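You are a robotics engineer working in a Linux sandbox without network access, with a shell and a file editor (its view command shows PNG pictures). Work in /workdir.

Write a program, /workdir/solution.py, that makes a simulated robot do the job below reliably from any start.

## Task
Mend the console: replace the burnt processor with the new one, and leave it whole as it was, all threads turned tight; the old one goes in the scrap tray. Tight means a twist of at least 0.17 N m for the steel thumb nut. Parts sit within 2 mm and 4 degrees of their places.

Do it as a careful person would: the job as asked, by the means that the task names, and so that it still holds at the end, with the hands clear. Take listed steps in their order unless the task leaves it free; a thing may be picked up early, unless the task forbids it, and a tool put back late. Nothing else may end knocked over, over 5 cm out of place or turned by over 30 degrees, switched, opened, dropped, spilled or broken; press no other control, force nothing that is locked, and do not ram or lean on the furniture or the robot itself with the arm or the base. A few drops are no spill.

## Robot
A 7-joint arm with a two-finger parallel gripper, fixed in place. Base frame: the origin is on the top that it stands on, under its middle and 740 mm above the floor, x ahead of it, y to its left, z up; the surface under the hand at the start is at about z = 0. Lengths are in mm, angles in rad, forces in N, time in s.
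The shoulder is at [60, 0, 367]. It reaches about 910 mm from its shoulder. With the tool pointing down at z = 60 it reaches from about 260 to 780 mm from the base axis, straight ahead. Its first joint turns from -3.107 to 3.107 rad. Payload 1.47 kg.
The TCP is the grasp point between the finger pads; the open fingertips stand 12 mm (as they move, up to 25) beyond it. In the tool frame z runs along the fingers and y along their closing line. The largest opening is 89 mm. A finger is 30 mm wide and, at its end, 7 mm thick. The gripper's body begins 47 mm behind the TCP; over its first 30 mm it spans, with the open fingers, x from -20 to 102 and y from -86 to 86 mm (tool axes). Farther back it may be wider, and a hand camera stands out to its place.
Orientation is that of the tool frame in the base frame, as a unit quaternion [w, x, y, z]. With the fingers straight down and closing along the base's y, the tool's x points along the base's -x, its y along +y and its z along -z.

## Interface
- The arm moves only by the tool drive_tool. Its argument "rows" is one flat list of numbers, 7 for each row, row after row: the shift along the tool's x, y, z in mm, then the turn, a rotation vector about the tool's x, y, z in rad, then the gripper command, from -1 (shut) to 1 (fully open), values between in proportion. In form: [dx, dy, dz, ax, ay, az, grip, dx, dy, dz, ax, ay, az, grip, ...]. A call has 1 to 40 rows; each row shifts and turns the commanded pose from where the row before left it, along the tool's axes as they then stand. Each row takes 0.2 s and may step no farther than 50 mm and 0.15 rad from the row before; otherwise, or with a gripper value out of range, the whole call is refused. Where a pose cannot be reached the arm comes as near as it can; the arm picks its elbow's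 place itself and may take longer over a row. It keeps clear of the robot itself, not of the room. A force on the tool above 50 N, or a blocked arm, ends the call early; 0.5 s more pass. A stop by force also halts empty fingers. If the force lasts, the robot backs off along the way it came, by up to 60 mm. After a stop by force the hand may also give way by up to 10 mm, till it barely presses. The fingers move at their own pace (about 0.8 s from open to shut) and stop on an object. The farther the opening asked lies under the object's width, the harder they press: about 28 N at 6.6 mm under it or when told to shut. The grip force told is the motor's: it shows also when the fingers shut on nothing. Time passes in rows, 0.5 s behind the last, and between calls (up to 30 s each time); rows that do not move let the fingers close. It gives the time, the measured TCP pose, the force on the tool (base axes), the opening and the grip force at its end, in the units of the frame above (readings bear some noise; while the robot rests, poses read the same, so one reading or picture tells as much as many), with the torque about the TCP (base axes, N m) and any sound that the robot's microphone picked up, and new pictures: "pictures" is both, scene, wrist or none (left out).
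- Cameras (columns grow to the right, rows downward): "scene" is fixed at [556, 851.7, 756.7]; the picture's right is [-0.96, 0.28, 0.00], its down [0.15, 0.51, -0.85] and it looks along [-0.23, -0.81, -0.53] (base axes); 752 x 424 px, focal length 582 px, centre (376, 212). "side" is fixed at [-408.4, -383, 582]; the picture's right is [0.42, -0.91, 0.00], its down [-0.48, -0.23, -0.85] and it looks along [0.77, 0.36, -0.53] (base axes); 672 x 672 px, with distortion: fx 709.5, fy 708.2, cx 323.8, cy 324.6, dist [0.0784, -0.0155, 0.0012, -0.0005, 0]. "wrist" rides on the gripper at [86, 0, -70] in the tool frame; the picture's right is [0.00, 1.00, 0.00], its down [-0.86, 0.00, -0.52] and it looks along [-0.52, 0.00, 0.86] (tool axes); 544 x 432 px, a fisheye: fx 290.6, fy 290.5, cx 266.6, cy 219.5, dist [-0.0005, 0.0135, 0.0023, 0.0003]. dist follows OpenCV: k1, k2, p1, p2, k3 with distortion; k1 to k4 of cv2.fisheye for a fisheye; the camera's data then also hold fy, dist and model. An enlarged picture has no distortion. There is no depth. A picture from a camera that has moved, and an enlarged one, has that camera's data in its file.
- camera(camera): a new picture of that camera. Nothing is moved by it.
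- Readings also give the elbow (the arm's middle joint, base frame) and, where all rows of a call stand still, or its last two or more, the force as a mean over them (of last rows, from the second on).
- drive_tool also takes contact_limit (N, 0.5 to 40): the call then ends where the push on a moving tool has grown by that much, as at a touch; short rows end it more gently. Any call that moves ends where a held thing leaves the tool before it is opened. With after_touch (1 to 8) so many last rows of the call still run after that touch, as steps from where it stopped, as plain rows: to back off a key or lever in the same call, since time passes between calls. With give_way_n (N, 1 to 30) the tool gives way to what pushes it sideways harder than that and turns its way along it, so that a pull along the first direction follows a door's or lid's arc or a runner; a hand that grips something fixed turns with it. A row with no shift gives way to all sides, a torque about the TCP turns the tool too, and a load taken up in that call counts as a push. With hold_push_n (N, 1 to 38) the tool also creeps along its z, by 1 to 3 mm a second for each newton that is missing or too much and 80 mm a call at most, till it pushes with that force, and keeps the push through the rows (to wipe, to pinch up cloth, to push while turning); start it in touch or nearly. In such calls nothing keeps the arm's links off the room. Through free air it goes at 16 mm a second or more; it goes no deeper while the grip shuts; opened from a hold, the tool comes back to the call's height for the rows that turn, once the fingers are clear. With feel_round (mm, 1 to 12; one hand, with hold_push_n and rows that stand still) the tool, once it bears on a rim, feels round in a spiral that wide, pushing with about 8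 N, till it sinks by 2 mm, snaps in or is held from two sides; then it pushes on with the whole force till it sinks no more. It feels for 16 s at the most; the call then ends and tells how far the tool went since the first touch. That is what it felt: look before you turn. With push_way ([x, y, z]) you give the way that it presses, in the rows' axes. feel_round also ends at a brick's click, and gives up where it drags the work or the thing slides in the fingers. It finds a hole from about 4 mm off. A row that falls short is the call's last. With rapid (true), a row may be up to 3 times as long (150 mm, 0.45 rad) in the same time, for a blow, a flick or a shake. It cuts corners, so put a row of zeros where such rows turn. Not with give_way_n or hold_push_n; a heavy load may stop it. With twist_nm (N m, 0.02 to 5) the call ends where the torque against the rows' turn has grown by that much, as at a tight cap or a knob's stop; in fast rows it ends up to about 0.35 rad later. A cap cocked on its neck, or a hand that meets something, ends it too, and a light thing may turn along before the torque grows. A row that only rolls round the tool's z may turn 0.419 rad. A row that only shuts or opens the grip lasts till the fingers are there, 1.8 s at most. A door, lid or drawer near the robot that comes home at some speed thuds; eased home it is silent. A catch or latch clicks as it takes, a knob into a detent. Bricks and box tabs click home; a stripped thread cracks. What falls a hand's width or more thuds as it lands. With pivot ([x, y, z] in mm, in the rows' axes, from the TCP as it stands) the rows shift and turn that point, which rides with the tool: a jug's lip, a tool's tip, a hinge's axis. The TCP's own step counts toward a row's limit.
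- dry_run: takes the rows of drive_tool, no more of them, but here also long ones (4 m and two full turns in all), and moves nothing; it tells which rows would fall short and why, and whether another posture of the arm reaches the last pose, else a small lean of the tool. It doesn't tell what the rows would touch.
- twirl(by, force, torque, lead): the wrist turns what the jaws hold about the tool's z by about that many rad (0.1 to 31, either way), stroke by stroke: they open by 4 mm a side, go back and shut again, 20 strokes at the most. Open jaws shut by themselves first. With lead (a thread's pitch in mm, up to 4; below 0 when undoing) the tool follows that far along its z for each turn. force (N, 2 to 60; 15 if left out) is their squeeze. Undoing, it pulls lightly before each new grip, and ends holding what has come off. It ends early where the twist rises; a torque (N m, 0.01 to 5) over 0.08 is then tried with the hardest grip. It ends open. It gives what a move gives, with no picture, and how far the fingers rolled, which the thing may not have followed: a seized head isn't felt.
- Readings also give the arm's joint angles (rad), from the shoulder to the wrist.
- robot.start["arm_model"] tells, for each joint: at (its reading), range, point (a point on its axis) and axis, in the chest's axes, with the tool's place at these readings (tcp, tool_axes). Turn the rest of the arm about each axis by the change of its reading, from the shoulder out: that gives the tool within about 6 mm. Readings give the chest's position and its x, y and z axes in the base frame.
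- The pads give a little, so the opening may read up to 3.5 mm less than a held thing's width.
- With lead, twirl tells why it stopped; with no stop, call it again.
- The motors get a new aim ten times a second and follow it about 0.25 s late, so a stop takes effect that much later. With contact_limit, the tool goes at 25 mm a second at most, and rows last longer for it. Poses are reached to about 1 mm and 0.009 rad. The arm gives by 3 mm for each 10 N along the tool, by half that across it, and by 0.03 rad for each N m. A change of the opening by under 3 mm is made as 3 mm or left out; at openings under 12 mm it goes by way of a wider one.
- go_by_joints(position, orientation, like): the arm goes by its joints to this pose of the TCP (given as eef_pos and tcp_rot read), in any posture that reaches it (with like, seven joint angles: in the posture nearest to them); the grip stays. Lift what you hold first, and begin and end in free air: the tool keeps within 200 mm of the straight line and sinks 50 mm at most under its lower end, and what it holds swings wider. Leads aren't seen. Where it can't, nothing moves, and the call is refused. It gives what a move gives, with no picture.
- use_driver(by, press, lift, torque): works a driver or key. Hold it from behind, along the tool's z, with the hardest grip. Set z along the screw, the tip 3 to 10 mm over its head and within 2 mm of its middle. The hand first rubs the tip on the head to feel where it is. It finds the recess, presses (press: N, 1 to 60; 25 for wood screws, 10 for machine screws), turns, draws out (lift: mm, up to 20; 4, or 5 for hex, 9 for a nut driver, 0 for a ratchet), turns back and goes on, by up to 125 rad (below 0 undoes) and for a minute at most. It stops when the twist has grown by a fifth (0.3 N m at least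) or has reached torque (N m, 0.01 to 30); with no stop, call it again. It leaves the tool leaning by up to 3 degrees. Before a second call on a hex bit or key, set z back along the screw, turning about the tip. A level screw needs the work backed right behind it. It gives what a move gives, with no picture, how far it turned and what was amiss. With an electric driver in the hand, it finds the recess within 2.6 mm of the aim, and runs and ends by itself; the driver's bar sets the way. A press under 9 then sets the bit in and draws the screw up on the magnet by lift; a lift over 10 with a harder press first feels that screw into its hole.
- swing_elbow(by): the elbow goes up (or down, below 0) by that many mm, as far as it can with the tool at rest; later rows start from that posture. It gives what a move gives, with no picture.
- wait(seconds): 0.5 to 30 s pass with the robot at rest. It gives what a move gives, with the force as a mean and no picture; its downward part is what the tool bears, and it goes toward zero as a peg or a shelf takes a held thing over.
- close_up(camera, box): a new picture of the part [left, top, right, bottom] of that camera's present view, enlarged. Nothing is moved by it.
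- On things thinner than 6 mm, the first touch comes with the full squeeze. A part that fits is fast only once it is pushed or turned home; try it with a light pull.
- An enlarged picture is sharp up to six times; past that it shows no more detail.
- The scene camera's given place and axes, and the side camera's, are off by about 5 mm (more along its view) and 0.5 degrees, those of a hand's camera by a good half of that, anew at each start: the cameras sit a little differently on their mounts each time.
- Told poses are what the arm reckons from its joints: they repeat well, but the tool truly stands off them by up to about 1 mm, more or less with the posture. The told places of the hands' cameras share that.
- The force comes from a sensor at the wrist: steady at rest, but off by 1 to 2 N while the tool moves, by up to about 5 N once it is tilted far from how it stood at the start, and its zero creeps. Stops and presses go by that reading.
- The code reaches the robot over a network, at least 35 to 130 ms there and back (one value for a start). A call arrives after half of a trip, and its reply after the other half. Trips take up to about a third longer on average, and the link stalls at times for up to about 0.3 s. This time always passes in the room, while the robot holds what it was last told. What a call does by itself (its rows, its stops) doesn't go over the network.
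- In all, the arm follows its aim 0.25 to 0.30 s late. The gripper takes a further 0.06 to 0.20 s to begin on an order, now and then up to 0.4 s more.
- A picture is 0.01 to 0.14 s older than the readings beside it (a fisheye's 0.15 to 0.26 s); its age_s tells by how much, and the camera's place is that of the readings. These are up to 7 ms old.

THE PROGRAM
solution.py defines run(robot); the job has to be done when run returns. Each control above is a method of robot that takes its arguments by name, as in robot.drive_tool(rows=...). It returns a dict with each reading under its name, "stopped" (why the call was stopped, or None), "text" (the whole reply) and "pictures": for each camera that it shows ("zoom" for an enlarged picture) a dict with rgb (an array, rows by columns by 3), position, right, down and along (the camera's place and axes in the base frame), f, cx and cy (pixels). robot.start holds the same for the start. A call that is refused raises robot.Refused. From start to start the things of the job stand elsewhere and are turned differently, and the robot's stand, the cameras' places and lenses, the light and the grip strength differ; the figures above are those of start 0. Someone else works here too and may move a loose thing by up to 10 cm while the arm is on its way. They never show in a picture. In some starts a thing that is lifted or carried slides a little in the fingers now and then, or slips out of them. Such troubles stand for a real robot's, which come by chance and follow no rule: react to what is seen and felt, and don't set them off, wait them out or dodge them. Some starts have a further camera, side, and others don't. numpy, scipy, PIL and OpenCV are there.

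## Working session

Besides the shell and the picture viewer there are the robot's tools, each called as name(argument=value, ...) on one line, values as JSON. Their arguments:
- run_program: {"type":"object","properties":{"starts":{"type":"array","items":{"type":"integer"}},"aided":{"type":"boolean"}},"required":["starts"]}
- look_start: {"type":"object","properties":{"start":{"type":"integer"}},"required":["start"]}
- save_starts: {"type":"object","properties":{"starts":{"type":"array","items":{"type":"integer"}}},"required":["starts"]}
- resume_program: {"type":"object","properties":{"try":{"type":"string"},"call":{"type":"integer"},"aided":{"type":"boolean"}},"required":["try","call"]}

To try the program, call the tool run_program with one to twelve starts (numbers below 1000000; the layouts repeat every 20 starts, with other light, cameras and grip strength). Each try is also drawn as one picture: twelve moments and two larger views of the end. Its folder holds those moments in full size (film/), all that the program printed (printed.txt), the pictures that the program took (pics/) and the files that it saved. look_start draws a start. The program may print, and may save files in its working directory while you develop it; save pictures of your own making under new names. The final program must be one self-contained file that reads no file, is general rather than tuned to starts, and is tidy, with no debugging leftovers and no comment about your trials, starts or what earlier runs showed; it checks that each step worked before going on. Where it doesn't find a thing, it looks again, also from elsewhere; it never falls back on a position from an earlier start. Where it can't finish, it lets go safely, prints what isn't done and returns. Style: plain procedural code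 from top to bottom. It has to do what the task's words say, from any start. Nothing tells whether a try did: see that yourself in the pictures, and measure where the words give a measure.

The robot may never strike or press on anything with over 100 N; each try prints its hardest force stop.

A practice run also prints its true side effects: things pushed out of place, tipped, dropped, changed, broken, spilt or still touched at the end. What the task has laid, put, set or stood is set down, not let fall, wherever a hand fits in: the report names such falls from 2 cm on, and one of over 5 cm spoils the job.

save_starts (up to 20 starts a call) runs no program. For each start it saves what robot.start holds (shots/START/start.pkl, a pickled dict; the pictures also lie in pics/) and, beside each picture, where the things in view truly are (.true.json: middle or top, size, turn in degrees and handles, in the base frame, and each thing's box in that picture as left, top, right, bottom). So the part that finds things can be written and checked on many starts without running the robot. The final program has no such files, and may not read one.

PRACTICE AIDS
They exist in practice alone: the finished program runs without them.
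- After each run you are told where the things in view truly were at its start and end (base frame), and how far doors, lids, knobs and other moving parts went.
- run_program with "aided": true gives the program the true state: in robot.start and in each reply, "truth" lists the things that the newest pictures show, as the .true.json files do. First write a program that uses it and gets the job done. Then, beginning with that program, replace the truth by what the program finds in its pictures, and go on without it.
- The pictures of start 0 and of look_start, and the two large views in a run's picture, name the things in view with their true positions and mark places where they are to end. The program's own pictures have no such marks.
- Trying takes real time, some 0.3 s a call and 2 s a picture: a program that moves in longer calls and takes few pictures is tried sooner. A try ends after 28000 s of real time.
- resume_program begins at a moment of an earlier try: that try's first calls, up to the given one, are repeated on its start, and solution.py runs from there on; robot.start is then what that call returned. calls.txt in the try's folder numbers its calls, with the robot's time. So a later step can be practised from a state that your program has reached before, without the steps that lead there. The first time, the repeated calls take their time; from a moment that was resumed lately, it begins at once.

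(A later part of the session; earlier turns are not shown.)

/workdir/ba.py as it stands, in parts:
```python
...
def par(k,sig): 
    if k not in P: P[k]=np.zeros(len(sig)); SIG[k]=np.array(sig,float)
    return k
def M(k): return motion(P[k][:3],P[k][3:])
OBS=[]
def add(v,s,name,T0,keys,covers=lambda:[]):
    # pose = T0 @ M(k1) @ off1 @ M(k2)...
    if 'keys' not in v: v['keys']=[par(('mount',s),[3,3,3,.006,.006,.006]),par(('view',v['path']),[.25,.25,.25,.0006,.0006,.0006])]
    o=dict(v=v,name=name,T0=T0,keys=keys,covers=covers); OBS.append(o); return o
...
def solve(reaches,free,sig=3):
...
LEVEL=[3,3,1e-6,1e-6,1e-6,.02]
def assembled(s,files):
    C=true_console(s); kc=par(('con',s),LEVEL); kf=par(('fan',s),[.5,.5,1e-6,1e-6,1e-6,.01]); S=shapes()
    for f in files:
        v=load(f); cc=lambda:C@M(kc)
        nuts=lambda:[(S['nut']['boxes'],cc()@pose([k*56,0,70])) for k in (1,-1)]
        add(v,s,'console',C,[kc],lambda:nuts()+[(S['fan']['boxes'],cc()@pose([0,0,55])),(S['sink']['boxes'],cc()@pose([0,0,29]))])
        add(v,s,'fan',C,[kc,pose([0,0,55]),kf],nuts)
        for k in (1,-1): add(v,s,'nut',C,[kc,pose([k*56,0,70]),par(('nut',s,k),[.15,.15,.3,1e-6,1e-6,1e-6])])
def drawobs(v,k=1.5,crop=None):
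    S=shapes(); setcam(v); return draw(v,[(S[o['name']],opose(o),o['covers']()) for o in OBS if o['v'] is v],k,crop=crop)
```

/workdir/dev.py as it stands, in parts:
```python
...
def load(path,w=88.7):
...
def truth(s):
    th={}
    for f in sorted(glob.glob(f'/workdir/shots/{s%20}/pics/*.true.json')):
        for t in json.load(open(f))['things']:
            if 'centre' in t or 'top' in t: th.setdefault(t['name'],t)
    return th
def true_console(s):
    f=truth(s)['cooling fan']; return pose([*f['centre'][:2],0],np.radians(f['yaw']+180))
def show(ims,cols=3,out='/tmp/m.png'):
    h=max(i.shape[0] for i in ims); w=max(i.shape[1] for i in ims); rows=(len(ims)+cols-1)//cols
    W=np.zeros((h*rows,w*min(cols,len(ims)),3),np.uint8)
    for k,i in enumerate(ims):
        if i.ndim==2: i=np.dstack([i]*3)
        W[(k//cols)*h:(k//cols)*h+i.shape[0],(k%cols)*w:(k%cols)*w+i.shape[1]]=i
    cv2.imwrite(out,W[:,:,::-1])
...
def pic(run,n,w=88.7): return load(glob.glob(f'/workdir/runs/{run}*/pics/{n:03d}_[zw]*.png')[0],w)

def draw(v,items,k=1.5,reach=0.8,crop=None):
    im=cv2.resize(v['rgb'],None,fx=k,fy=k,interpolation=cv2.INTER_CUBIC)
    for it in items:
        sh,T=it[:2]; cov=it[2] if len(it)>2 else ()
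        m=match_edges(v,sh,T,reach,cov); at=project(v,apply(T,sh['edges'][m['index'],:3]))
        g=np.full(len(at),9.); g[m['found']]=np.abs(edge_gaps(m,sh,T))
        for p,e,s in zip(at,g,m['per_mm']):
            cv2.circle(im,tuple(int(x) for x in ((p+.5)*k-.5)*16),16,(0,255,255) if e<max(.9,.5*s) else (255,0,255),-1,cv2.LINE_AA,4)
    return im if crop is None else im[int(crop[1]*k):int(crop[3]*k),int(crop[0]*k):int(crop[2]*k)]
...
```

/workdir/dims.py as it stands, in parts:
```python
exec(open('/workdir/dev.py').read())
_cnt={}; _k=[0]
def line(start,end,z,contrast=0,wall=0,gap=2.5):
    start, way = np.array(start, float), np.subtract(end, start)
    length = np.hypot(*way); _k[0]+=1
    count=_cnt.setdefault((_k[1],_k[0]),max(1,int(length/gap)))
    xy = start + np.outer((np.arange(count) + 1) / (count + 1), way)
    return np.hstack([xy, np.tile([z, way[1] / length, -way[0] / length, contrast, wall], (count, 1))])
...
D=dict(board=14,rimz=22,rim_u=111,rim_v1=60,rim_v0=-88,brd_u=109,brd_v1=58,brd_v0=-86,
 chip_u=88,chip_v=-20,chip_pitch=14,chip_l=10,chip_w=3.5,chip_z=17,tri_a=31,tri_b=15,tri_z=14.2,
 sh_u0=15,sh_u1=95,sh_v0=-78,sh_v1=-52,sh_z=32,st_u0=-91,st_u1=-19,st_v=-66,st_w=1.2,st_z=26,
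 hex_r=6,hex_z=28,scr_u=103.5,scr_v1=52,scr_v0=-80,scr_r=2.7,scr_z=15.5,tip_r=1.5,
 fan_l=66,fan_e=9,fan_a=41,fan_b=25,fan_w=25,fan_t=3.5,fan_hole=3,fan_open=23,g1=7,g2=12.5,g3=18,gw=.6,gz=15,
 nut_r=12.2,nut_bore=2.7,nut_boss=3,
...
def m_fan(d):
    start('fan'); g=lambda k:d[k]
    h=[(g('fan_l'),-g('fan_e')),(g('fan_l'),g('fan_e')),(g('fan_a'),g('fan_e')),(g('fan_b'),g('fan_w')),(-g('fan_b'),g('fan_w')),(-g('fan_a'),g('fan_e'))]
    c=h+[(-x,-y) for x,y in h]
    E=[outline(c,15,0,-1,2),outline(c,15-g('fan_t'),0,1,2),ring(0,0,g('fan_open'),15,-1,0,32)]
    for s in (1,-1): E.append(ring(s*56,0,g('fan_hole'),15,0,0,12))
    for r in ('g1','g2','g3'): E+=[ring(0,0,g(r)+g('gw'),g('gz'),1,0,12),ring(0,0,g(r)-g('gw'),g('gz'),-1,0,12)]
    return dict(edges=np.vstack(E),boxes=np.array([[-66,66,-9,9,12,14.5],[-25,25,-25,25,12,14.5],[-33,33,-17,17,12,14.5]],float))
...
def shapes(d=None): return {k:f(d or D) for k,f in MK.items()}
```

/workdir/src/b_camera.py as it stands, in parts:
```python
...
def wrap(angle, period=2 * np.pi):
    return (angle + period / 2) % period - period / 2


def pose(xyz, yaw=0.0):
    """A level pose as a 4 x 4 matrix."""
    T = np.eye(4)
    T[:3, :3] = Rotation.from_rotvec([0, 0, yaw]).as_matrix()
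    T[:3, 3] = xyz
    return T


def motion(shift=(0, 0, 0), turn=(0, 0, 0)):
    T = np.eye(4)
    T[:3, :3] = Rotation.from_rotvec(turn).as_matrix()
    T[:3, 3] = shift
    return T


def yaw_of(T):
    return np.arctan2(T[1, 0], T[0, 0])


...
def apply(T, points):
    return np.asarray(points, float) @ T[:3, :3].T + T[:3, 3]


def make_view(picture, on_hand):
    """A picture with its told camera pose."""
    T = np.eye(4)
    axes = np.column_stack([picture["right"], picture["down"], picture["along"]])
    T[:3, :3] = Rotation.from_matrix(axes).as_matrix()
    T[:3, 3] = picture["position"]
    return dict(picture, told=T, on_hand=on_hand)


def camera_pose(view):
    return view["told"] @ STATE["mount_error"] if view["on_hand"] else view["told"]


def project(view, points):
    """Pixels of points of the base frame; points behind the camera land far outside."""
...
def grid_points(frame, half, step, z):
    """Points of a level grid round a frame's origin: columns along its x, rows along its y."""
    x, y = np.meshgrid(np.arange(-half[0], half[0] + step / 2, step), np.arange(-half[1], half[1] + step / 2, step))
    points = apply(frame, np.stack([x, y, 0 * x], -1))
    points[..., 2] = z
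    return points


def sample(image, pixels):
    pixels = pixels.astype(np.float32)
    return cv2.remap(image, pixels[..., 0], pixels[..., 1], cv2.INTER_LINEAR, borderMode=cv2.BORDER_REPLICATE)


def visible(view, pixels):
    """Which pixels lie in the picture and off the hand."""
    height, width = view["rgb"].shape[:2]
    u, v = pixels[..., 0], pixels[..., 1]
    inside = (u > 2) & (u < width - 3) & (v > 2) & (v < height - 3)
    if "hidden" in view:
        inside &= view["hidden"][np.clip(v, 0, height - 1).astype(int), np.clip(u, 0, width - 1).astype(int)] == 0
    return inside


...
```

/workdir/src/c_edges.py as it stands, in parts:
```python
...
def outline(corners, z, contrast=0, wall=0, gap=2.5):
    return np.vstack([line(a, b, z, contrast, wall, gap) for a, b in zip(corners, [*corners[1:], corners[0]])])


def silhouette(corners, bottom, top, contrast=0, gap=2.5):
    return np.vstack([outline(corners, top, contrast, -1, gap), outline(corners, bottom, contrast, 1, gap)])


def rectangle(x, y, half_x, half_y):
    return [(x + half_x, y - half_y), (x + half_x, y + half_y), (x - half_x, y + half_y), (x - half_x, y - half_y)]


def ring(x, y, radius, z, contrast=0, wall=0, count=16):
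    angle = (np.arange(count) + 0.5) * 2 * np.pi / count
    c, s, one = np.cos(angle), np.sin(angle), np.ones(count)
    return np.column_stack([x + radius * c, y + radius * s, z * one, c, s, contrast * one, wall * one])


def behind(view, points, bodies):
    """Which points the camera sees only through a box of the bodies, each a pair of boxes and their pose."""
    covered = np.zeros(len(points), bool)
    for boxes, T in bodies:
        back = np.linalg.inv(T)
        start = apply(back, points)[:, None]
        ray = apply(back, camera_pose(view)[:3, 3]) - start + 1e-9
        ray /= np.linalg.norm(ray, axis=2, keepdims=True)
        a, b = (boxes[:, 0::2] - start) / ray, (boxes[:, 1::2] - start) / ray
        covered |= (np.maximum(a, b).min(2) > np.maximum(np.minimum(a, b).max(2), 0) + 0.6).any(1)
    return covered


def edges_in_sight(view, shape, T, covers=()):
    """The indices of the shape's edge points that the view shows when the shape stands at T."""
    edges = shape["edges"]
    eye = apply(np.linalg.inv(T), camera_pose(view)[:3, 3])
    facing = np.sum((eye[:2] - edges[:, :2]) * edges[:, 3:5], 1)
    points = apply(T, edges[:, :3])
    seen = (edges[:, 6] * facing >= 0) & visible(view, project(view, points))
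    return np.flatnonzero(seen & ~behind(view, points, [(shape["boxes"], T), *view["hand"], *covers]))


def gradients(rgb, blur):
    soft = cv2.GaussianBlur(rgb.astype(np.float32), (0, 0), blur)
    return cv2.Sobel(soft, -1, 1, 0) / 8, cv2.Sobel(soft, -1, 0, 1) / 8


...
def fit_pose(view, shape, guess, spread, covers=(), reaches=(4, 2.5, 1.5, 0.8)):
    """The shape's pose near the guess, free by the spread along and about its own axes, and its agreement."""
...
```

View /tmp/m.png

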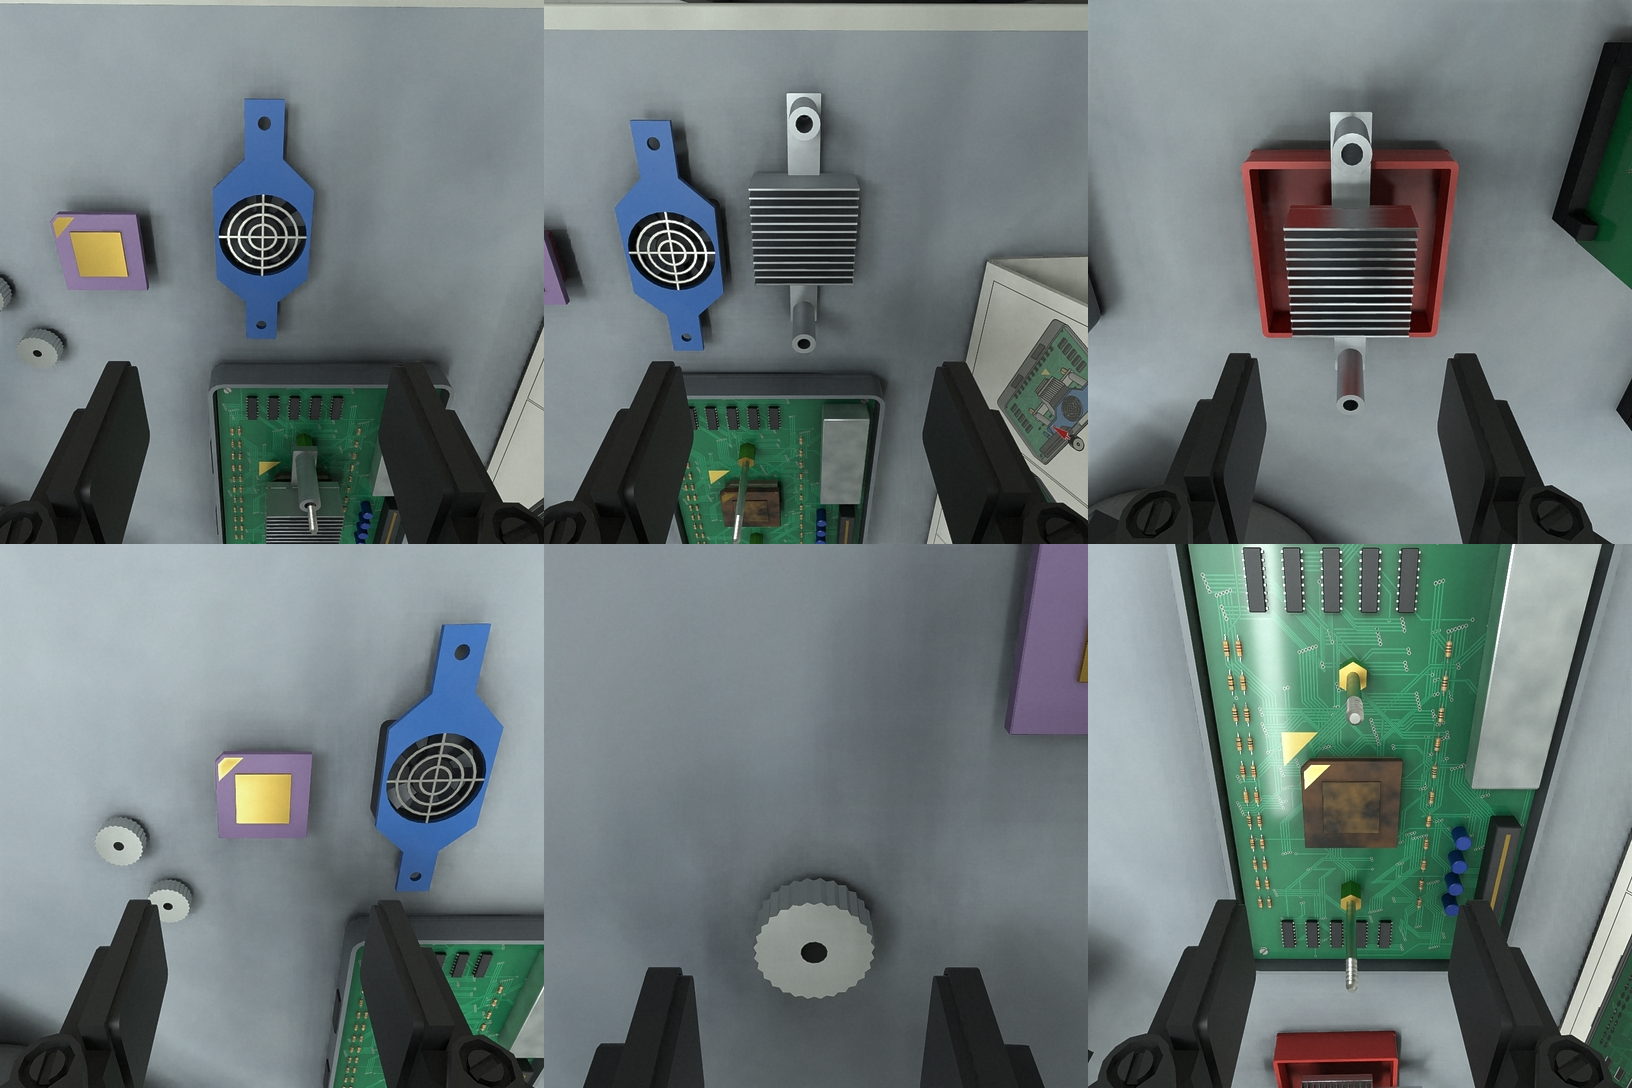

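```bash
cd /workdir && cat >> src/c_edges.py <<'E'


def edge_field(view, frame, half, step, z):
    """The picture's edges as seen from above on the level z: their line (two channels) and their way up (two)."""
    rgb, seen = top_view(view, frame, half, step / 2, z)
    gx, gy = (g[::2, ::2] * 2 / step for g in gradients(rgb, 1.3))
    energy = np.sum(gx * gx + gy * gy, 2) + 25
    up_x, up_y = gx.sum(2) / np.sqrt(3 * energy), gy.sum(2) / np.sqrt(3 * energy)
    field = np.dstack([np.sum(gx * gx - gy * gy, 2) / energy, np.sum(2 * gx * gy, 2) / energy, up_x, up_y])
    return field * seen[::2, ::2, None]


def stamp(points, weights, radius, step):
    """A template with the weights set at these points."""
    size = int(round(radius / step))
    template = np.zeros((2 * size + 1, 2 * size + 1, weights.shape[1]), np.float32)
    cells = np.round(points / step).astype(int) + size
    np.add.at(template, (cells[:, 1], cells[:, 0]), weights)
    return template


def scan(view, shape, frame, reach, yaws, count=4):
    """The likeliest level poses of the shape within reach of the frame, turned from it by one of the yaws."""
    step = 1.0 if reach <= 60 else 2.0
    edges = shape["edges"][shape["edges"][:, 6] <= 0]
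    level = np.round(edges[:, 2] / 3)
    groups = [edges[level == k] for k in np.unique(level) if np.mean(level == k) > 0.1]
    radius = step * np.ceil(np.hypot(edges[:, 0], edges[:, 1]).max() / step + 1)
    reach = step * np.ceil(reach / step)
    half = (reach + radius, reach + radius)
    fields = [edge_field(view, frame, half, step, frame[2, 3] + group[:, 2].mean()) for group in groups]
    hues = []
    for colour, spots in shape["colours"]:
        rgb, seen = top_view(view, frame, half, step, frame[2, 3] + spots[:, 2].mean())
        hues.append((has_colour(rgb, colour) & seen).astype(np.float32))
    scores = []
    for yaw in yaws:
        turn, score = pose([0, 0, 0], yaw)[:2, :2].T, 0
        for group, field in zip(groups, fields):
            (nx, ny), contrast = (group[:, 3:5] @ turn).T, group[:, 5]
            weights = np.column_stack([nx * nx - ny * ny, 2 * nx * ny, -contrast * nx, -contrast * ny])
            weights /= (1 + 0.5 * np.abs(contrast[:, None])) * sum(map(len, groups))
            score = score + cv2.matchTemplate(field, stamp(group[:, :2] @ turn, weights, radius, step), cv2.TM_CCORR)
        for (_, spots), hue in zip(shape["colours"], hues):
            weights = np.full((len(spots), 1), 1 / len(spots))
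            score *= 0.2 + 0.8 * cv2.matchTemplate(hue, stamp(spots[:, :2] @ turn, weights, radius, step), cv2.TM_CCORR)
        scores.append(score)
    best, turned = np.max(scores, 0), np.argmax(scores, 0)
    poses = []
    for _ in range(count):
        _, top, _, (col, row) = cv2.minMaxLoc(best)
        if top < 0.08:
            break
        poses.append(frame @ pose([col * step - reach, row * step - reach, 0], yaws[turned[row, col]]))
        cv2.circle(best, (col, row), int(3 / step + 1), 0, -1)
    return poses
E
python3 - <<'E'
s=open('/workdir/src/b_camera.py').read()
a=s.index('def visible(')
s=s[:a]+'''def inside(view, pixels):
    height, width = view["rgb"].shape[:2]
    return (pixels[..., 0] > 2) & (pixels[..., 0] < width - 3) & (pixels[..., 1] > 2) & (pixels[..., 1] < height - 3)


def behind(view, points, bodies):
    """Which points the camera sees only through a box of the bodies, each a pair of boxes and their pose."""
    covered = np.zeros(len(points), bool)
    for boxes, T in bodies:
        back = np.linalg.inv(T)
        start = apply(back, points)[:, None]
        ray = apply(back, camera_pose(view)[:3, 3]) - start + 1e-9
        ray /= np.linalg.norm(ray, axis=2, keepdims=True)
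        a, b = (boxes[:, 0::2] - start) / ray, (boxes[:, 1::2] - start) / ray
        covered |= (np.maximum(a, b).min(2) > np.maximum(np.minimum(a, b).max(2), 0) + 0.6).any(1)
    return covered


def top_view(view, frame, half, step, z):
    """The picture as seen from straight above on the level z, and where the hand leaves it clear."""
    points = grid_points(frame, half, step, z)
    pixels = project(view, points)
    few = cv2.resize(points, (100, 100))
    hidden = behind(view, few.reshape(-1, 3), view["hand"]).reshape(100, 100).astype(np.float32)
    return sample(view["rgb"], pixels), inside(view, pixels) & (cv2.resize(hidden, points.shape[1::-1]) < 0.1)


def has_colour(rgb, colour):
    hue, spread, least, most = COLOURS[colour]
    hsv = cv2.cvtColor(cv2.GaussianBlur(rgb, (0, 0), 1).astype(np.float32) / 255, cv2.COLOR_RGB2HSV)
    return (np.abs(wrap(hsv[..., 0] - hue, 360)) <= spread) & (hsv[..., 1] >= least) & (hsv[..., 1] <= most)
'''
open('/workdir/src/b_camera.py','w').write(s)
s=open('/workdir/src/c_edges.py').read()
a=s.index('def behind('); b=s.index('def edges_in_sight')
s=s[:a]+s[b:]; s=s.replace('visible(view, project','inside(view, project')
open('/workdir/src/c_edges.py','w').write(s)
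E
cat > t1.py <<'E'
exec(open('ba.py').read())
D.update(st_v=-72.5,st_w=1.2,st_z=28.4,hex_z=29)
S=shapes()
for k in S: S[k]['colours']=[]
for s in (0,1,3,4,5): assembled(s,sorted(glob.glob(f'runs/007_start{s}/pics/*_zoom.png'))[:4])
solve([5,3,2,1],[])
C=true_console(0); h=yaw_of(C); V={}
def view(*a):
    if a[:2] not in V: V[a[:2]]=pic(*a)
    return V[a[:2]]
def seek(v,name,xy,z,reach,yaws,key=None):
    STATE['mount_error']=M(('mount',0)); t=time.time()
    c=scan(v,S[name],pose([*xy,z],h),reach,yaws)
    f=[fit_pose(v,S[name],T,[3,3,.01,1e-4,1e-4,.05]) for T in c]; print(name,np.round([q for T,q in f],2),round(time.time()-t,2))
    T=max(f,key=lambda x:x[1])[0]; add(v,0,name,T,[par(key or (name,len(OBS)),LEVEL)]); return T
def con(v,cov=lambda:[]):
    run=v['path'][-30:-17]; add(v,0,'console',C,[par(('con',v['path']),LEVEL)],cov)
ys=np.radians(np.arange(-12,13,3))
for a in (('005',122,68),('005',125,68),('006',156,60),('006',159,60)):
    v=view(*a); con(v); add(v,0,'cpu',C,[('con',v['path']),pose([0,0,20]),par(('cpu',a[0]),[.5,.5,.5,1e-6,1e-6,.01])])
v=view('005',95,68); con(v,lambda:[(S['sink']['boxes'],C@pose([0,0,29]))]); add(v,0,'sink',C,[('con',v['path']),pose([0,0,29]),par('sk',[.7,.7,.5,1e-6,1e-6,.01])])
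v=view('005',69,68); con(v,lambda:[(S['fan']['boxes'],C@pose([0,0,55]))]); add(v,0,'fan',C,[('con',v['path']),pose([0,0,55]),par('fn',[.7,.7,1e-6,1e-6,1e-6,.01])])
v=view('005',92,68); seek(v,'fan',(447,35),0,20,ys); seek(v,'cpu',(380,86),10,20,ys)
v=view('005',119,68); seek(v,'sink',(503,-10),0,20,ys); seek(v,'fan',(447,35),0,20,ys)
v=view('006',154,60); seek(v,'tray',(137,-309),0,20,ys)
v=view('006',162,60); seek(v,'cpu',(380,86),10,20,ys); seek(v,'fan',(447,35),0,20,ys)
v=view('004',42,40); seek(v,'nut',(293,76),0,30,[0])
for a,name,z in ((('005',77,49),'fan',25.5),(('005',87,49),'fan',25.5),(('005',104,51),'sink',31),(('005',114,51),'sink',31),(('006',166,43),'cpu',24),(('004',33,24.5),'nut',31),(('004',56,24.5),'nut',31)):
    v=view(*a); STATE['mount_error']=M(('mount',0)); G0=v['tool']@motion([0,0,z],[np.pi,0,0])
    T,q=fit_pose(v,S[name],G0,[3,1,3,.02,.02,.02]); print(name,q,np.round((np.linalg.inv(G0)@T)[:3,3],1)); add(v,0,name,T,[par(('held',len(OBS)),[2,2,1,.01,.01,.01])])
free=[k for k in D if k not in ('st_u0','st_u1')]
solve([2],[]); solve([2,1.5,1,.7,.7],free)
json.dump(D,open('dims.json','w'))
show([drawobs(V[k],1.1) for k in (('005',125),('005',95),('005',114),('005',87),('006',166),('004',33))],3)
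E
python3 t1.py
```

```text
5 18995 19977 0.532
3 19423 19995 0.2
2 19118 19997 0.167
1 18606 19982 0.142

fan [1.   0.42 0.43 0.31] 0.28
cpu [0.76 0.4  0.35 0.36] 0.17
sink [0.97 0.67 0.61 0.56] 0.48
fan [0.98 0.29 0.43 0.44] 0.25
tray [0.81 0.57 0.66 0.55] 0.25
cpu [0.81 0.43 0.4  0.39] 0.17
fan [0.91 0.4  0.4  0.28] 0.28
nut [0.92 0.3  0.19 0.24] 0.12
fan 0.900398406374502 [-0.8 -0.2  0. ]
fan 0.952191235059761 [-0.8 -0.2 -0. ]
sink 0.8416988416988417 [ 0.3 -0.2  0.6]
sink 0.8262548262548263 [ 0.3 -0.3  0.7]
cpu 0.9032258064516129 [-1.  -0.2 -1.2]
nut 0.9 [-0.6 -0.2  3.7]
nut 0.8313253012048193 [ 0.  -0.2  3.9]
2 25359 26461 0.194

2 25397 26508 0.158
1.5 25210 26510 0.132
1 24986 26488 0.122
0.7 24894 26488 0.121
0.7 24872 26492 0.12
board=16.37±0.08 rimz=24.28±0.08 rim_u=111.81±0.06 rim_v1=60.89±0.05 rim_v0=-88.81±0.06 brd_u=109.90±0.06 brd_v1=58.96±0.05 brd_v0=-86.92±0.06 chip_u=87.92±0.05 chip_v=-20.00±0.04 chip_pitch=14.00±0.01 chip_l=10.35±0.02 chip_w=3.00±0.02 chip_z=18.87±0.09 tri_a=31.07±0.03 tri_b=14.92±0.05 tri_z=16.39±0.11 sh_u0=10.09±0.06 sh_u1=99.72±0.06 sh_v0=-82.10±0.07 sh_v1=-52.41±0.05 sh_z=28.99±0.10 st_v=-73.93±0.05 st_w=1.10±0.02 st_z=28.31±0.11 hex_r=6.02±0.03 hex_z=28.60±0.17 scr_u=102.92±0.08 scr_v1=51.95±0.08 scr_v0=-79.90±0.11 scr_r=2.44±0.07 scr_z=17.35±0.19 tip_r=1.27±0.03 fan_l=66.42±0.06 fan_e=8.99±0.02 fan_a=40.05±0.06 fan_b=25.06±0.06 fan_w=25.06±0.02 fan_t=0.61±0.10 fan_hole=2.94±0.04 fan_open=22.76±0.02 g1=6.94±0.02 g2=12.43±0.02 g3=17.90±0.02 gw=0.80±0.01 gz=14.92±0.04 nut_r=12.17±0.01 nut_bore=2.72±0.02 nut_boss=4.26±0.07 sk_l=63.99±0.20 sk_e=8.05±0.07 sk_ez=3.56±1.03 sk_R=6.45±0.03 sk_r=3.45±0.04 sk_u=25.51±0.04 sk_v=26.00±3.00 sk_z=25.54±0.05 sk_w=0.71±0.02 cpu_h=21.95±0.04 cpu_c=6.13±0.44 cpu_top=7.82±0.09 cpu_bot=3.88±0.10 lid=12.81±0.03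 mk_a=20.49±0.04 mk_b=8.89±0.06 mk_c=17.29±0.09 mk_z=8.09±0.10 tray_o=45.28±0.21 tray_i=42.19±0.16 tray_z=21.34±0.63
```

View /tmp/m.png

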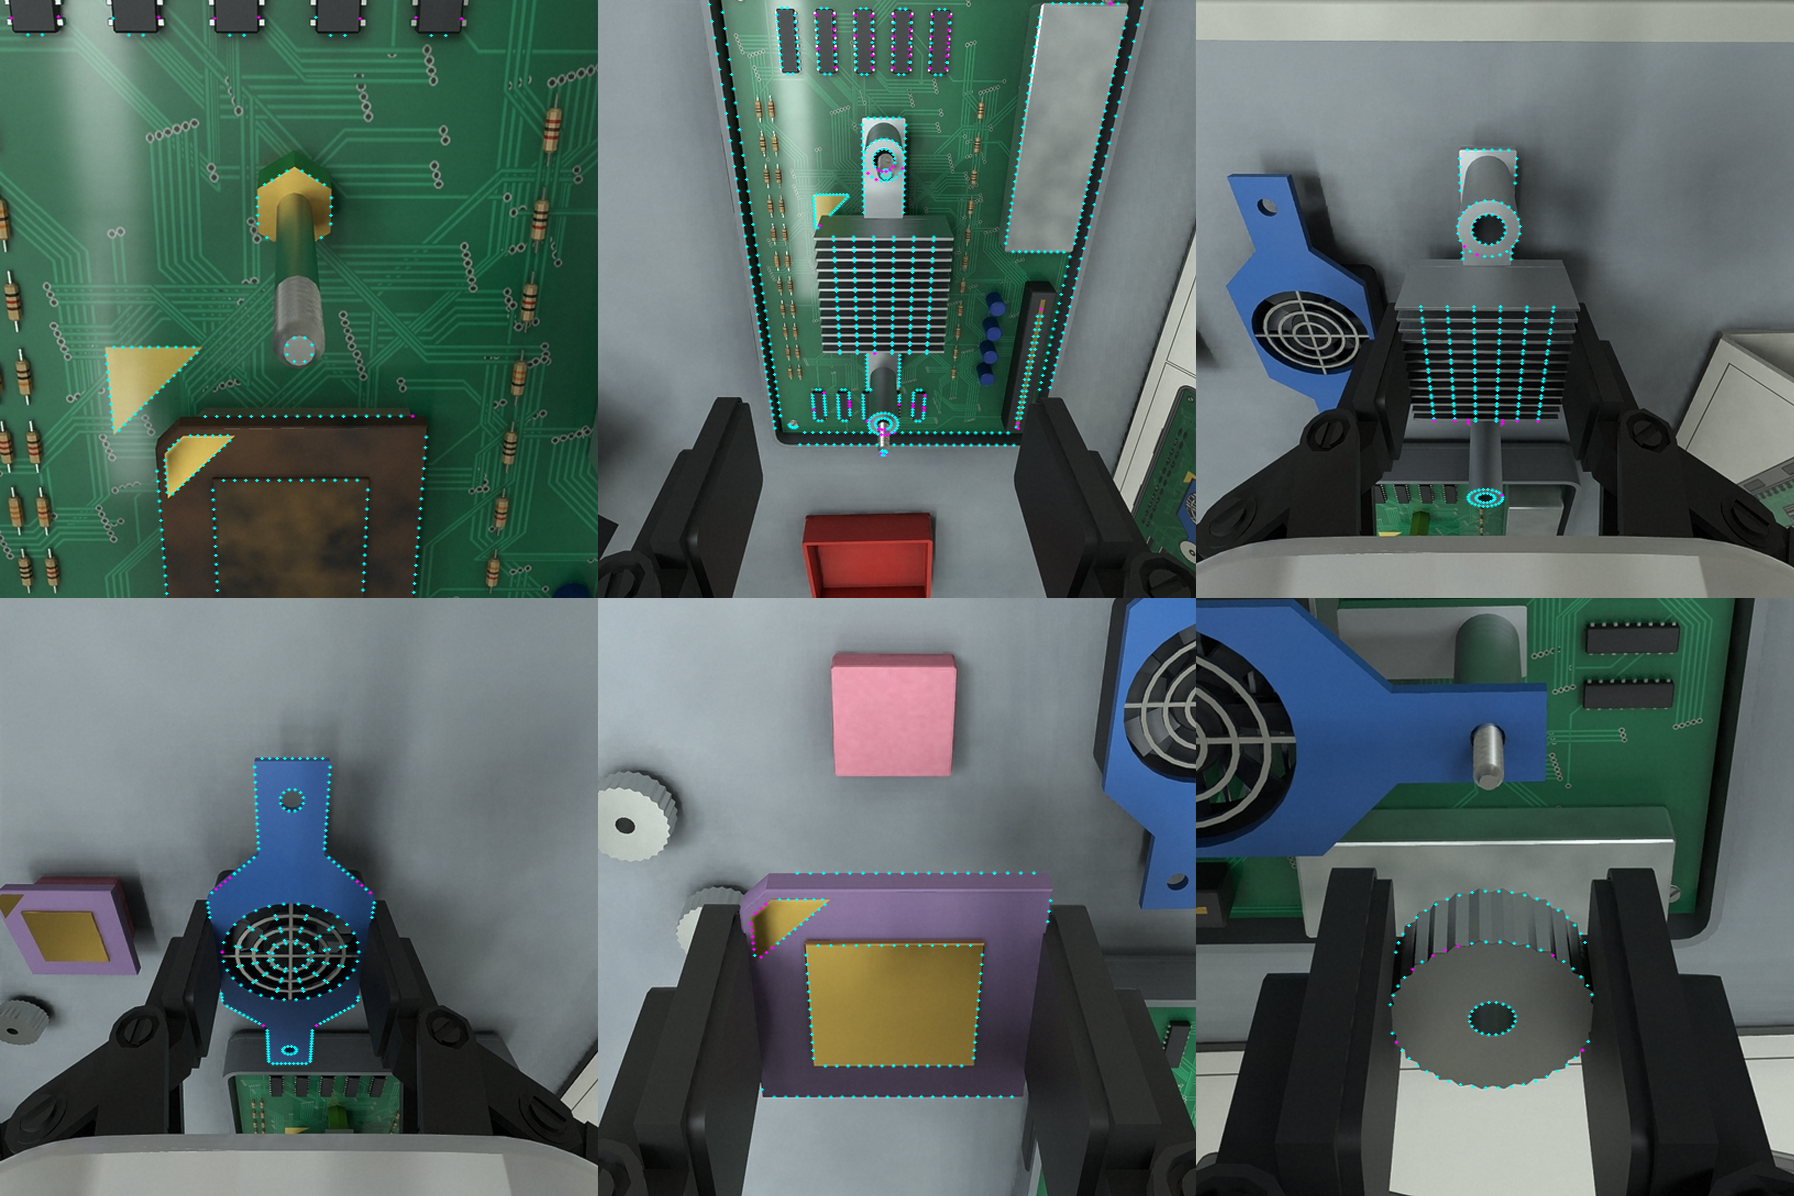

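```bash
cd /workdir && python3 - <<'E'
s=open('dims.py').read()
s=s.replace("E=[outline(c,15,0,-1,2),outline(c,15-g('fan_t'),0,1,2),","E=[outline(c,15,0,-1,2)]+[line(c[i-1],c[i],15-g('fan_t'),0,1,2) for i in (0,1,2,6,7,8)]+[")
open('dims.py','w').write(s)
s=open('t1.py').read().replace("D.update(st_v=-72.5,st_w=1.2,st_z=28.4,hex_z=29)","D.update(fan_t=4,fan_l=66)").replace("free=[k for k in D if k not in ('st_u0','st_u1')]","free=[k for k in D if k.startswith(('fan','g','cpu','lid','mk'))]").replace("print(name,","(name,")
open('t1b.py','w').write(s)
E
python3 t1b.py | tail -1
cat > t2.py <<'E'
exec(open('dims.py').read())
def hsv(v,P):
    px=project(v,P); ok=inside(v,px)&~behind(v,P,v['hand'])
    if ok.sum()<len(P)*.7: return None
    c=sample(cv2.GaussianBlur(v['rgb'],(0,0),.7),px[ok][None])[0]; return cv2.cvtColor(np.median(c,0).astype(np.float32)[None,None]/255,cv2.COLOR_RGB2HSV)[0,0]
R={}
for s in range(20):
    th=truth(s); C=true_console(s); N=th['new processor']; Tn=pose([*N['centre'][:2],10],np.radians(N['yaw']+180)); Tt=pose([*th['scrap tray']['top'][:2],0],np.radians(th['scrap tray']['yaw']))
    files=glob.glob(f'shots/{s}/pics/*.png')+sorted(glob.glob(f'runs/007_start{s}/pics/*_[wz]*.png'))[1:7]
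    for f in files:
        v=load(f); cam='hand' if v['on_hand'] else 'fix'
        for name,P in dict(blue=apply(C,[[32,0,70],[-32,0,70],[20,20,70],[-20,20,70],[20,-20,70],[-20,-20,70]]),green=apply(C,[[70,45,16],[90,48,16],[-70,-40,16],[70,-35,16],[-85,48,16],[0,-45,16]]),
            purple=apply(Tn,[[17.5,0,8],[-17.5,0,8],[0,17.5,8],[0,-17.5,8],[-17,-17,8]]),gold=apply(Tn,[[0,0,9],[5,5,9],[-5,-5,9]]),red=apply(Tt,[[0,0,12],[10,10,12],[-10,-10,12]]),bench=apply(C,[[150,30,0],[160,0,0],[150,-40,0]])).items():
            if cam=='fix' and name in('purple','gold'): continue
            x=hsv(v,P)
            if x is not None: R.setdefault((cam,name),[]).append(x)
for k,x in sorted(R.items()):
    x=np.array(x); 
    if k[1]=='red': x[:,0]=wrap(x[:,0],360)
    print(k,len(x),*[np.round(np.percentile(x[:,i],[0,8,50,92,100]),2 if i else 0).tolist() for i in range(3)])
E
python3 t2.py
```

```text
fan_l=66.03±0.06 fan_e=9.02±0.02 fan_a=40.02±0.09 fan_b=25.02±0.08 fan_w=25.05±0.02 fan_t=3.11±0.11 fan_hole=2.95±0.04 fan_open=22.76±0.02 g1=6.94±0.02 g2=12.43±0.02 g3=17.90±0.02 gw=0.80±0.01 gz=14.91±0.04 cpu_h=21.94±0.04 cpu_c=6.11±0.42 cpu_top=7.81±0.10 cpu_bot=3.90±0.11 lid=12.79±0.03 mk_a=20.48±0.04 mk_b=8.88±0.05 mk_c=17.28±0.09 mk_z=8.10±0.10
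('fix', 'bench') 40 [0.0, 61.0, 209.0, 239.0, 320.0] [0.01, 0.02, 0.07, 0.14, 0.46] [0.3, 0.48, 0.61, 0.7, 0.77]
('fix', 'blue') 40 [150.0, 204.0, 215.0, 219.0, 223.0] [0.05, 0.24, 0.55, 0.64, 0.69] [0.17, 0.35, 0.51, 0.7, 0.79]
('fix', 'green') 40 [45.0, 142.0, 151.0, 170.0, 195.0] [0.06, 0.27, 0.47, 0.56, 0.62] [0.26, 0.3, 0.41, 0.5, 0.58]
('fix', 'red') 40 [0.0, 1.0, 3.0, 4.0, 5.0] [0.52, 0.62, 0.72, 0.76, 0.8] [0.47, 0.54, 0.66, 0.82, 0.94]
('hand', 'bench') 74 [10.0, 30.0, 204.0, 245.0, 353.0] [0.01, 0.02, 0.09, 0.13, 0.14] [0.42, 0.49, 0.63, 0.76, 0.88]
('hand', 'blue') 70 [200.0, 216.0, 217.0, 219.0, 221.0] [0.26, 0.47, 0.58, 0.64, 0.67] [0.45, 0.5, 0.59, 0.71, 0.85]
('hand', 'gold') 30 [0.0, 8.0, 42.0, 146.0, 196.0] [0.0, 0.01, 0.56, 0.63, 0.64] [0.48, 0.54, 0.72, 0.99, 1.0]
('hand', 'green') 71 [51.0, 126.0, 147.0, 159.0, 180.0] [0.05, 0.1, 0.4, 0.52, 0.62] [0.32, 0.41, 0.48, 0.7, 0.8]
('hand', 'purple') 30 [8.0, 261.0, 284.0, 335.0, 357.0] [0.09, 0.13, 0.18, 0.26, 0.3] [0.41, 0.44, 0.59, 0.69, 0.9]
('hand', 'red') 57 [-150.0, 1.0, 3.0, 18.0, 180.0] [0.02, 0.14, 0.71, 0.76, 0.78] [0.42, 0.57, 0.69, 0.84, 1.0]
```

```bash
cd /workdir && cat > src/d_shapes.py <<'E'
# ---------------------------------------------------------------- the shapes of things
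# A shape's origin is under its middle. Its boxes (x, y and z ranges) tell what it hides.

def tip_length(opening):
    """How far the fingertips stand beyond the TCP; they swing on links of 55 mm."""
    return np.sqrt(55 ** 2 - (opening / 2 - 8.9) ** 2) - 30.0


def hand_boxes(opening):
    """Boxes round the fingers and the gripper's body, in the tool frame."""
    y, z = opening / 2, tip_length(opening)
    right = np.array([[-16, 16, y - 0.5, y + 9, z - 22, z], [-16, 16, y - 0.5, y + 14, z - 40, z - 20],
                      [-17, 17, y - 0.5, y + 24, z - 60, z - 38], [-18, 18, y - 3, 90, -60, z - 54]])
    left = right[:, [0, 1, 3, 2, 4, 5]] * [1, 1, -1, -1, 1, 1]
    return np.vstack([right, left, [[-40, 36, -70, 70, -120, -56]]])


def make_shape(edges, boxes, colours, period):
    """colours are pairs of a colour and spots that have it; period is the least turn that leaves its outline alike."""
    return dict(edges=np.vstack(edges), boxes=np.array(boxes, float), period=period,
                colours=[(colour, np.array(spots, float)) for colour, spots in colours])


def console_shape():
    """The origin is midway between the studs, x runs along them, and the socket's key is at +x, +y."""
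    edges = [outline(rectangle(0, -14, 111.8, 74.85), 24.3, -1, gap=6),
             outline(rectangle(0, -14, 109.9, 72.95), 16.4, 1, gap=6),
             outline(rectangle(54.9, -67.25, 44.8, 14.85), 29, 1, gap=3),
             outline(rectangle(-55, -73.9, 36, 1.1), 28.3, 1, gap=5),
             outline([(31.05, 31.05), (14.9, 31.05), (31.05, 14.9)], 16.4, 1, gap=1.5)]
    boxes = [[-115, 115, 61, 64, 0, 24], [-115, 115, -92, -89, 0, 24], [112, 115, -92, 64, 0, 24],
             [-115, -112, -92, 64, 0, 24], [10, 100, -82, -52, 16, 29], [-96, -14, -79, -69, 16, 28]]
    for side in (1, -1):
        edges += [silhouette(rectangle(side * 87.9, y, 10.35, 3), 16.4, 18.9, -1) for y in range(-20, 37, 14)]
        edges += [ring(side * 102.9, y, 2.45, 17.35, 1, -1, 10) for y in (52, -79.9)]
        edges += [outline(ring(side * STUD_X, 0, 6, 0, count=12, first=0)[::2, :2], 28.6, 1, gap=1.5),
                  ring(side * STUD_X, 0, 1.3, STUD_TOP, count=8)]
        boxes.append([side * STUD_X - 2.6, side * STUD_X + 2.6, -2.6, 2.6, 16, STUD_TOP - 1])
    board = [(x, y, 16.4) for x in (-90, -70, -45, 45, 70, 90) for y in (-38, 46)]
    return make_shape(edges, boxes, [("green", board)], 2 * np.pi)


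def fan_shape():
    half = [(40, -9), (66, -9), (66, 9), (40, 9), (25, 25), (-25, 25)]
    corners = half + [(-x, -y) for x, y in half]
    edges = [outline(corners, 15, wall=-1, gap=2), ring(0, 0, 22.75, 15, -1, count=32)]
    edges += [line(corners[i], corners[i + 1], 11.9, wall=1, gap=2) for i in (0, 1, 2, 6, 7, 8)]
    edges += [ring(x, 0, 3, 15, count=12) for x in (STUD_X, -STUD_X)]
    edges += [ring(0, 0, r + 0.8 * side, 14.9, side, count=12) for r in (6.95, 12.45, 17.9) for side in (1, -1)]
    boxes = [[-66, 66, -9, 9, 12, 14.5], [-25, 25, -25, 25, 0, 14.5], [-33, 33, -17, 17, 12, 14.5]]
    blue = [(i * x, k * y, 15) for x, y in ((30, 5), (28, 13), (21, 20), (38, 4), (46, 4)) for i in (1, -1) for k in (1, -1)]
    return make_shape(edges, boxes, [("blue", blue)], np.pi)


def sink_shape():
    edges, boxes = [], [[-26, 26, -26, 26, 0, 25.2]]
    for side in (1, -1):
        ear = side * np.array([(26, -8), (64, -8), (64, 8), (26, 8)])
        edges += [ring(side * STUD_X, 0, 6.45, 37, count=24), ring(side * STUD_X, 0, 3.45, 37, -1)]
        edges += [line(ear[i], ear[i + 1], 3.6) for i in range(3)]
        edges += [line((x + 0.7 * side, -26 * side), (x + 0.7 * side, 26 * side), 25.55, 1, gap=10)
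                  for x in np.linspace(-25.5, 25.5, 13)]
        boxes += [[side * STUD_X - 6, side * STUD_X + 6, -6, 6, 0, 36.5], [*sorted(ear[:2, 0]), -7.5, 7.5, 0, 3]]
    return make_shape(edges, boxes, [], np.pi)


def nut_shape():
    edges = [ring(0, 0, 12.17, 13, count=48), ring(0, 0, 12.17, 4.25, wall=1, count=48), ring(0, 0, 2.72, 13, -1, count=20)]
    boxes = [[-8.5, 8.5, -8.5, 8.5, 0, 13], [-11.5, 11.5, -3.5, 3.5, 4, 13], [-3.5, 3.5, -11.5, 11.5, 4, 13]]
    return make_shape(edges, boxes, [("grey", ring(0, 0, 7.5, 13)[:, :3])], 0)


def processor_shape(body_colour):
    """The cut corner with its gold mark is at +x, +y."""
    edges = [silhouette([(21.95, -21.95), (21.95, 16), (16, 21.95), (-21.95, 21.95), (-21.95, -21.95)], 3.9, 7.8, gap=2),
             outline(rectangle(0, 0, 12.8, 12.8), 9, gap=2),
             outline([(20.5, 8.9), (20.5, 17.3), (17.3, 20.5), (8.9, 20.5)], 8.1, 1, gap=1.2)]
    return make_shape(edges, [[-22, 22, -22, 22, 4, 7.5]], [(body_colour, ring(0, 0, 18.5, 8, count=4, first=0)[:, :3])], np.pi / 2)


def tray_shape():
    edges = [silhouette(rectangle(0, 0, 45.2, 45.2), 0, 21.5, gap=4), outline(rectangle(0, 0, 42.2, 42.2), 21.5, -1, gap=4)]
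    return make_shape(edges, [[-45, 45, -45, 45, 0, 3]], [("red", outline(rectangle(0, 0, 36, 36), 15, gap=15)[:, :3])], np.pi / 2)


CONSOLE, FAN, SINK, NUT, TRAY = console_shape(), fan_shape(), sink_shape(), nut_shape(), tray_shape()
NEW_PROCESSOR, BURNT_PROCESSOR = processor_shape("purple"), processor_shape("brown")
E
cat > src/a_head.py <<'E'
import cv2
import numpy as np
from scipy.optimize import least_squares
from scipy.spatial.transform import Rotation
PIXEL_SHIFT = 0.0
WEAKEST_EDGE = 2.5
STUD_X, STUD_TOP = 56.0, 83.0
COLOURS = {"blue": (217, 18, 0.3, 1), "green": (145, 30, 0.2, 1), "red": (3, 14, 0.45, 1), "purple": (290, 35, 0.14, 0.6),
           "gold": (42, 20, 0.25, 1), "brown": (22, 28, 0.18, 0.8), "grey": (0, 180, 0, 0.25)}
STATE = {"mount_error": np.eye(4)}
E
python3 - <<'E'
s=open('/workdir/src/c_edges.py').read()
s=s.replace('''def ring(x, y, radius, z, contrast=0, wall=0, count=16):
    angle = (np.arange(count) + 0.5) * 2 * np.pi / count''','''def ring(x, y, radius, z, contrast=0, wall=0, count=16, first=0.5):
    angle = (np.arange(count) + first) * 2 * np.pi / count''').replace("cv2.GaussianBlur(rgb.astype(np.float32), (0, 0), blur)","cv2.GaussianBlur(rgb, (0, 0), blur)")
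open('/workdir/src/c_edges.py','w').write(s)
s=open('/workdir/src/b_camera.py').read()
s=s.replace('''    """A picture with its told camera pose."""
''','''    """A picture with its told camera pose, balanced so that its greyish parts are a middle grey."""
    rgb = picture["rgb"].astype(np.float32)
    few = rgb[::4, ::4].reshape(-1, 3)
    greyish = few[(few.min(1) > 0.75 * few.max(1)) & (few.max(1) > 70)]
    if len(greyish) > 0.03 * len(few):
        rgb *= 140 / np.median(greyish, 0)
''').replace("return dict(picture, told=T, on_hand=on_hand)","return dict(picture, rgb=rgb, told=T, on_hand=on_hand, hand=[])").replace("cv2.GaussianBlur(rgb, (0, 0), 1).astype(np.float32) / 255","cv2.GaussianBlur(rgb, (0, 0), 0.8) / 255")
open('/workdir/src/b_camera.py','w').write(s)
s=open('/workdir/dev.py').read()
s=s.replace("im=cv2.resize(v['rgb'],None","im=cv2.resize(u8(v['rgb']),None").replace("def show(","def u8(x): return np.clip(x,0,255).astype(np.uint8)\ndef show(").replace("        if i.ndim==2","        i=u8(i)\n        if i.ndim==2")
open('/workdir/dev.py','w').write(s)
E
cat > t2.py <<'E'
exec(open('dev.py').read())
def hsv(v,P):
    px=project(v,P); c=sample(cv2.GaussianBlur(v['rgb'],(0,0),.7),px[None])[0]; return cv2.cvtColor(np.median(c,0).astype(np.float32)[None,None]/255,cv2.COLOR_RGB2HSV)[0,0].round(2).tolist()
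for s in (0,1,2,3,4,5,7,13,16,18):
    th=truth(s); N=th['new processor']; Tn=pose([*N['centre'][:2],10],np.radians(N['yaw']+180))
    f=sorted(glob.glob(f'runs/007_start{s}/pics/*_wrist.png'))[2]; v=load(f,58); t=time.time()
    c=scan(v,NEW_PROCESSOR,Tn@pose([0,0,0],.3),120,np.radians(np.arange(0,90,6))); t=time.time()-t
    fs=[fit_pose(v,NEW_PROCESSOR,T@pose([0,0,0],k*np.pi/2),[3,3,2,.005,.005,.05]) for T in c[:1] for k in range(4)]
    if not fs: print(s,'none'); continue
    T,q=max(fs,key=lambda x:x[1]); E=np.linalg.inv(Tn)@T
    print(s,len(c),round(t,2),np.round([x[1] for x in fs],2),E[:3,3].round(1),round(np.degrees(yaw_of(E)),1),[round(x,2) for x in hsv(v,apply(T,NEW_PROCESSOR['colours'][0][1]))],[round(x,2) for x in hsv(v,apply(T,[[0,0,9]]))],[round(x,2) for x in hsv(v,apply(T,[[17,17,8]]))])
v=pic('005',122,68); T=true_console(0)@pose([0,0,20]); print(hsv(v,apply(T,BURNT_PROCESSOR['colours'][0][1])),hsv(v,apply(T,[[0,0,9]])))
E
python3 t2.py
```

```text
0 4 0.18 [0.66 0.66 0.7  0.87] [-1.6 -0.5  0.1] -0.4 [288.94, 0.22, 0.47] [41.23, 0.61, 0.85] [44.48, 0.54, 1.02]
1 4 0.17 [0.69 0.68 0.71 0.9 ] [ 0.1 -2.3  1.3] -0.1 [286.01, 0.24, 0.41] [40.46, 0.64, 0.65] [49.34, 0.47, 0.98]
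2 4 0.17 [0.62 0.63 0.66 0.85] [ 2.2  2.5 -0.3] -0.1 [286.11, 0.24, 0.46] [40.39, 0.62, 0.66] [47.3, 0.51, 0.92]
3 4 0.18 [0.71 0.71 0.73 0.96] [ 1.   1.5 -1.9] -0.2 [285.37, 0.24, 0.45] [40.32, 0.6, 0.92] [40.93, 0.59, 0.97]
4 4 0.16 [0.63 0.65 0.66 0.85] [-0.2 -3.  -0.8] -0.4 [286.99, 0.23, 0.42] [40.99, 0.62, 0.75] [52.37, 0.44, 0.95]
5 4 0.16 [0.63 0.64 0.67 0.86] [0.2 0.7 1.9] 0.2 [290.31, 0.22, 0.46] [42.21, 0.57, 0.91] [45.01, 0.5, 0.95]
7 4 0.18 [0.6  0.63 0.74 0.91] [2.1 1.  3.8] 0.4 [285.18, 0.24, 0.44] [40.94, 0.62, 0.67] [49.4, 0.46, 0.98]
13 4 0.16 [0.63 0.62 0.67 0.87] [ 4.2  2.5 -1. ] -0.3 [286.88, 0.24, 0.48] [40.72, 0.62, 0.65] [40.52, 0.6, 0.81]
16 4 0.19 [0.66 0.68 0.68 0.88] [ 2.  -1.3 -1.1] 0.2 [289.71, 0.22, 0.47] [40.45, 0.61, 0.66] [42.84, 0.57, 0.83]
18 4 0.16 [0.66 0.62 0.67 0.84] [ 4.8 -0.3 -2.5] -0.2 [291.5, 0.24, 0.48] [41.57, 0.62, 0.7] [41.87, 0.59, 0.83]
[22.93000030517578, 0.3700000047683716, 0.28999999165534973] [31.5, 0.4399999976158142, 0.36000001430511475]
```

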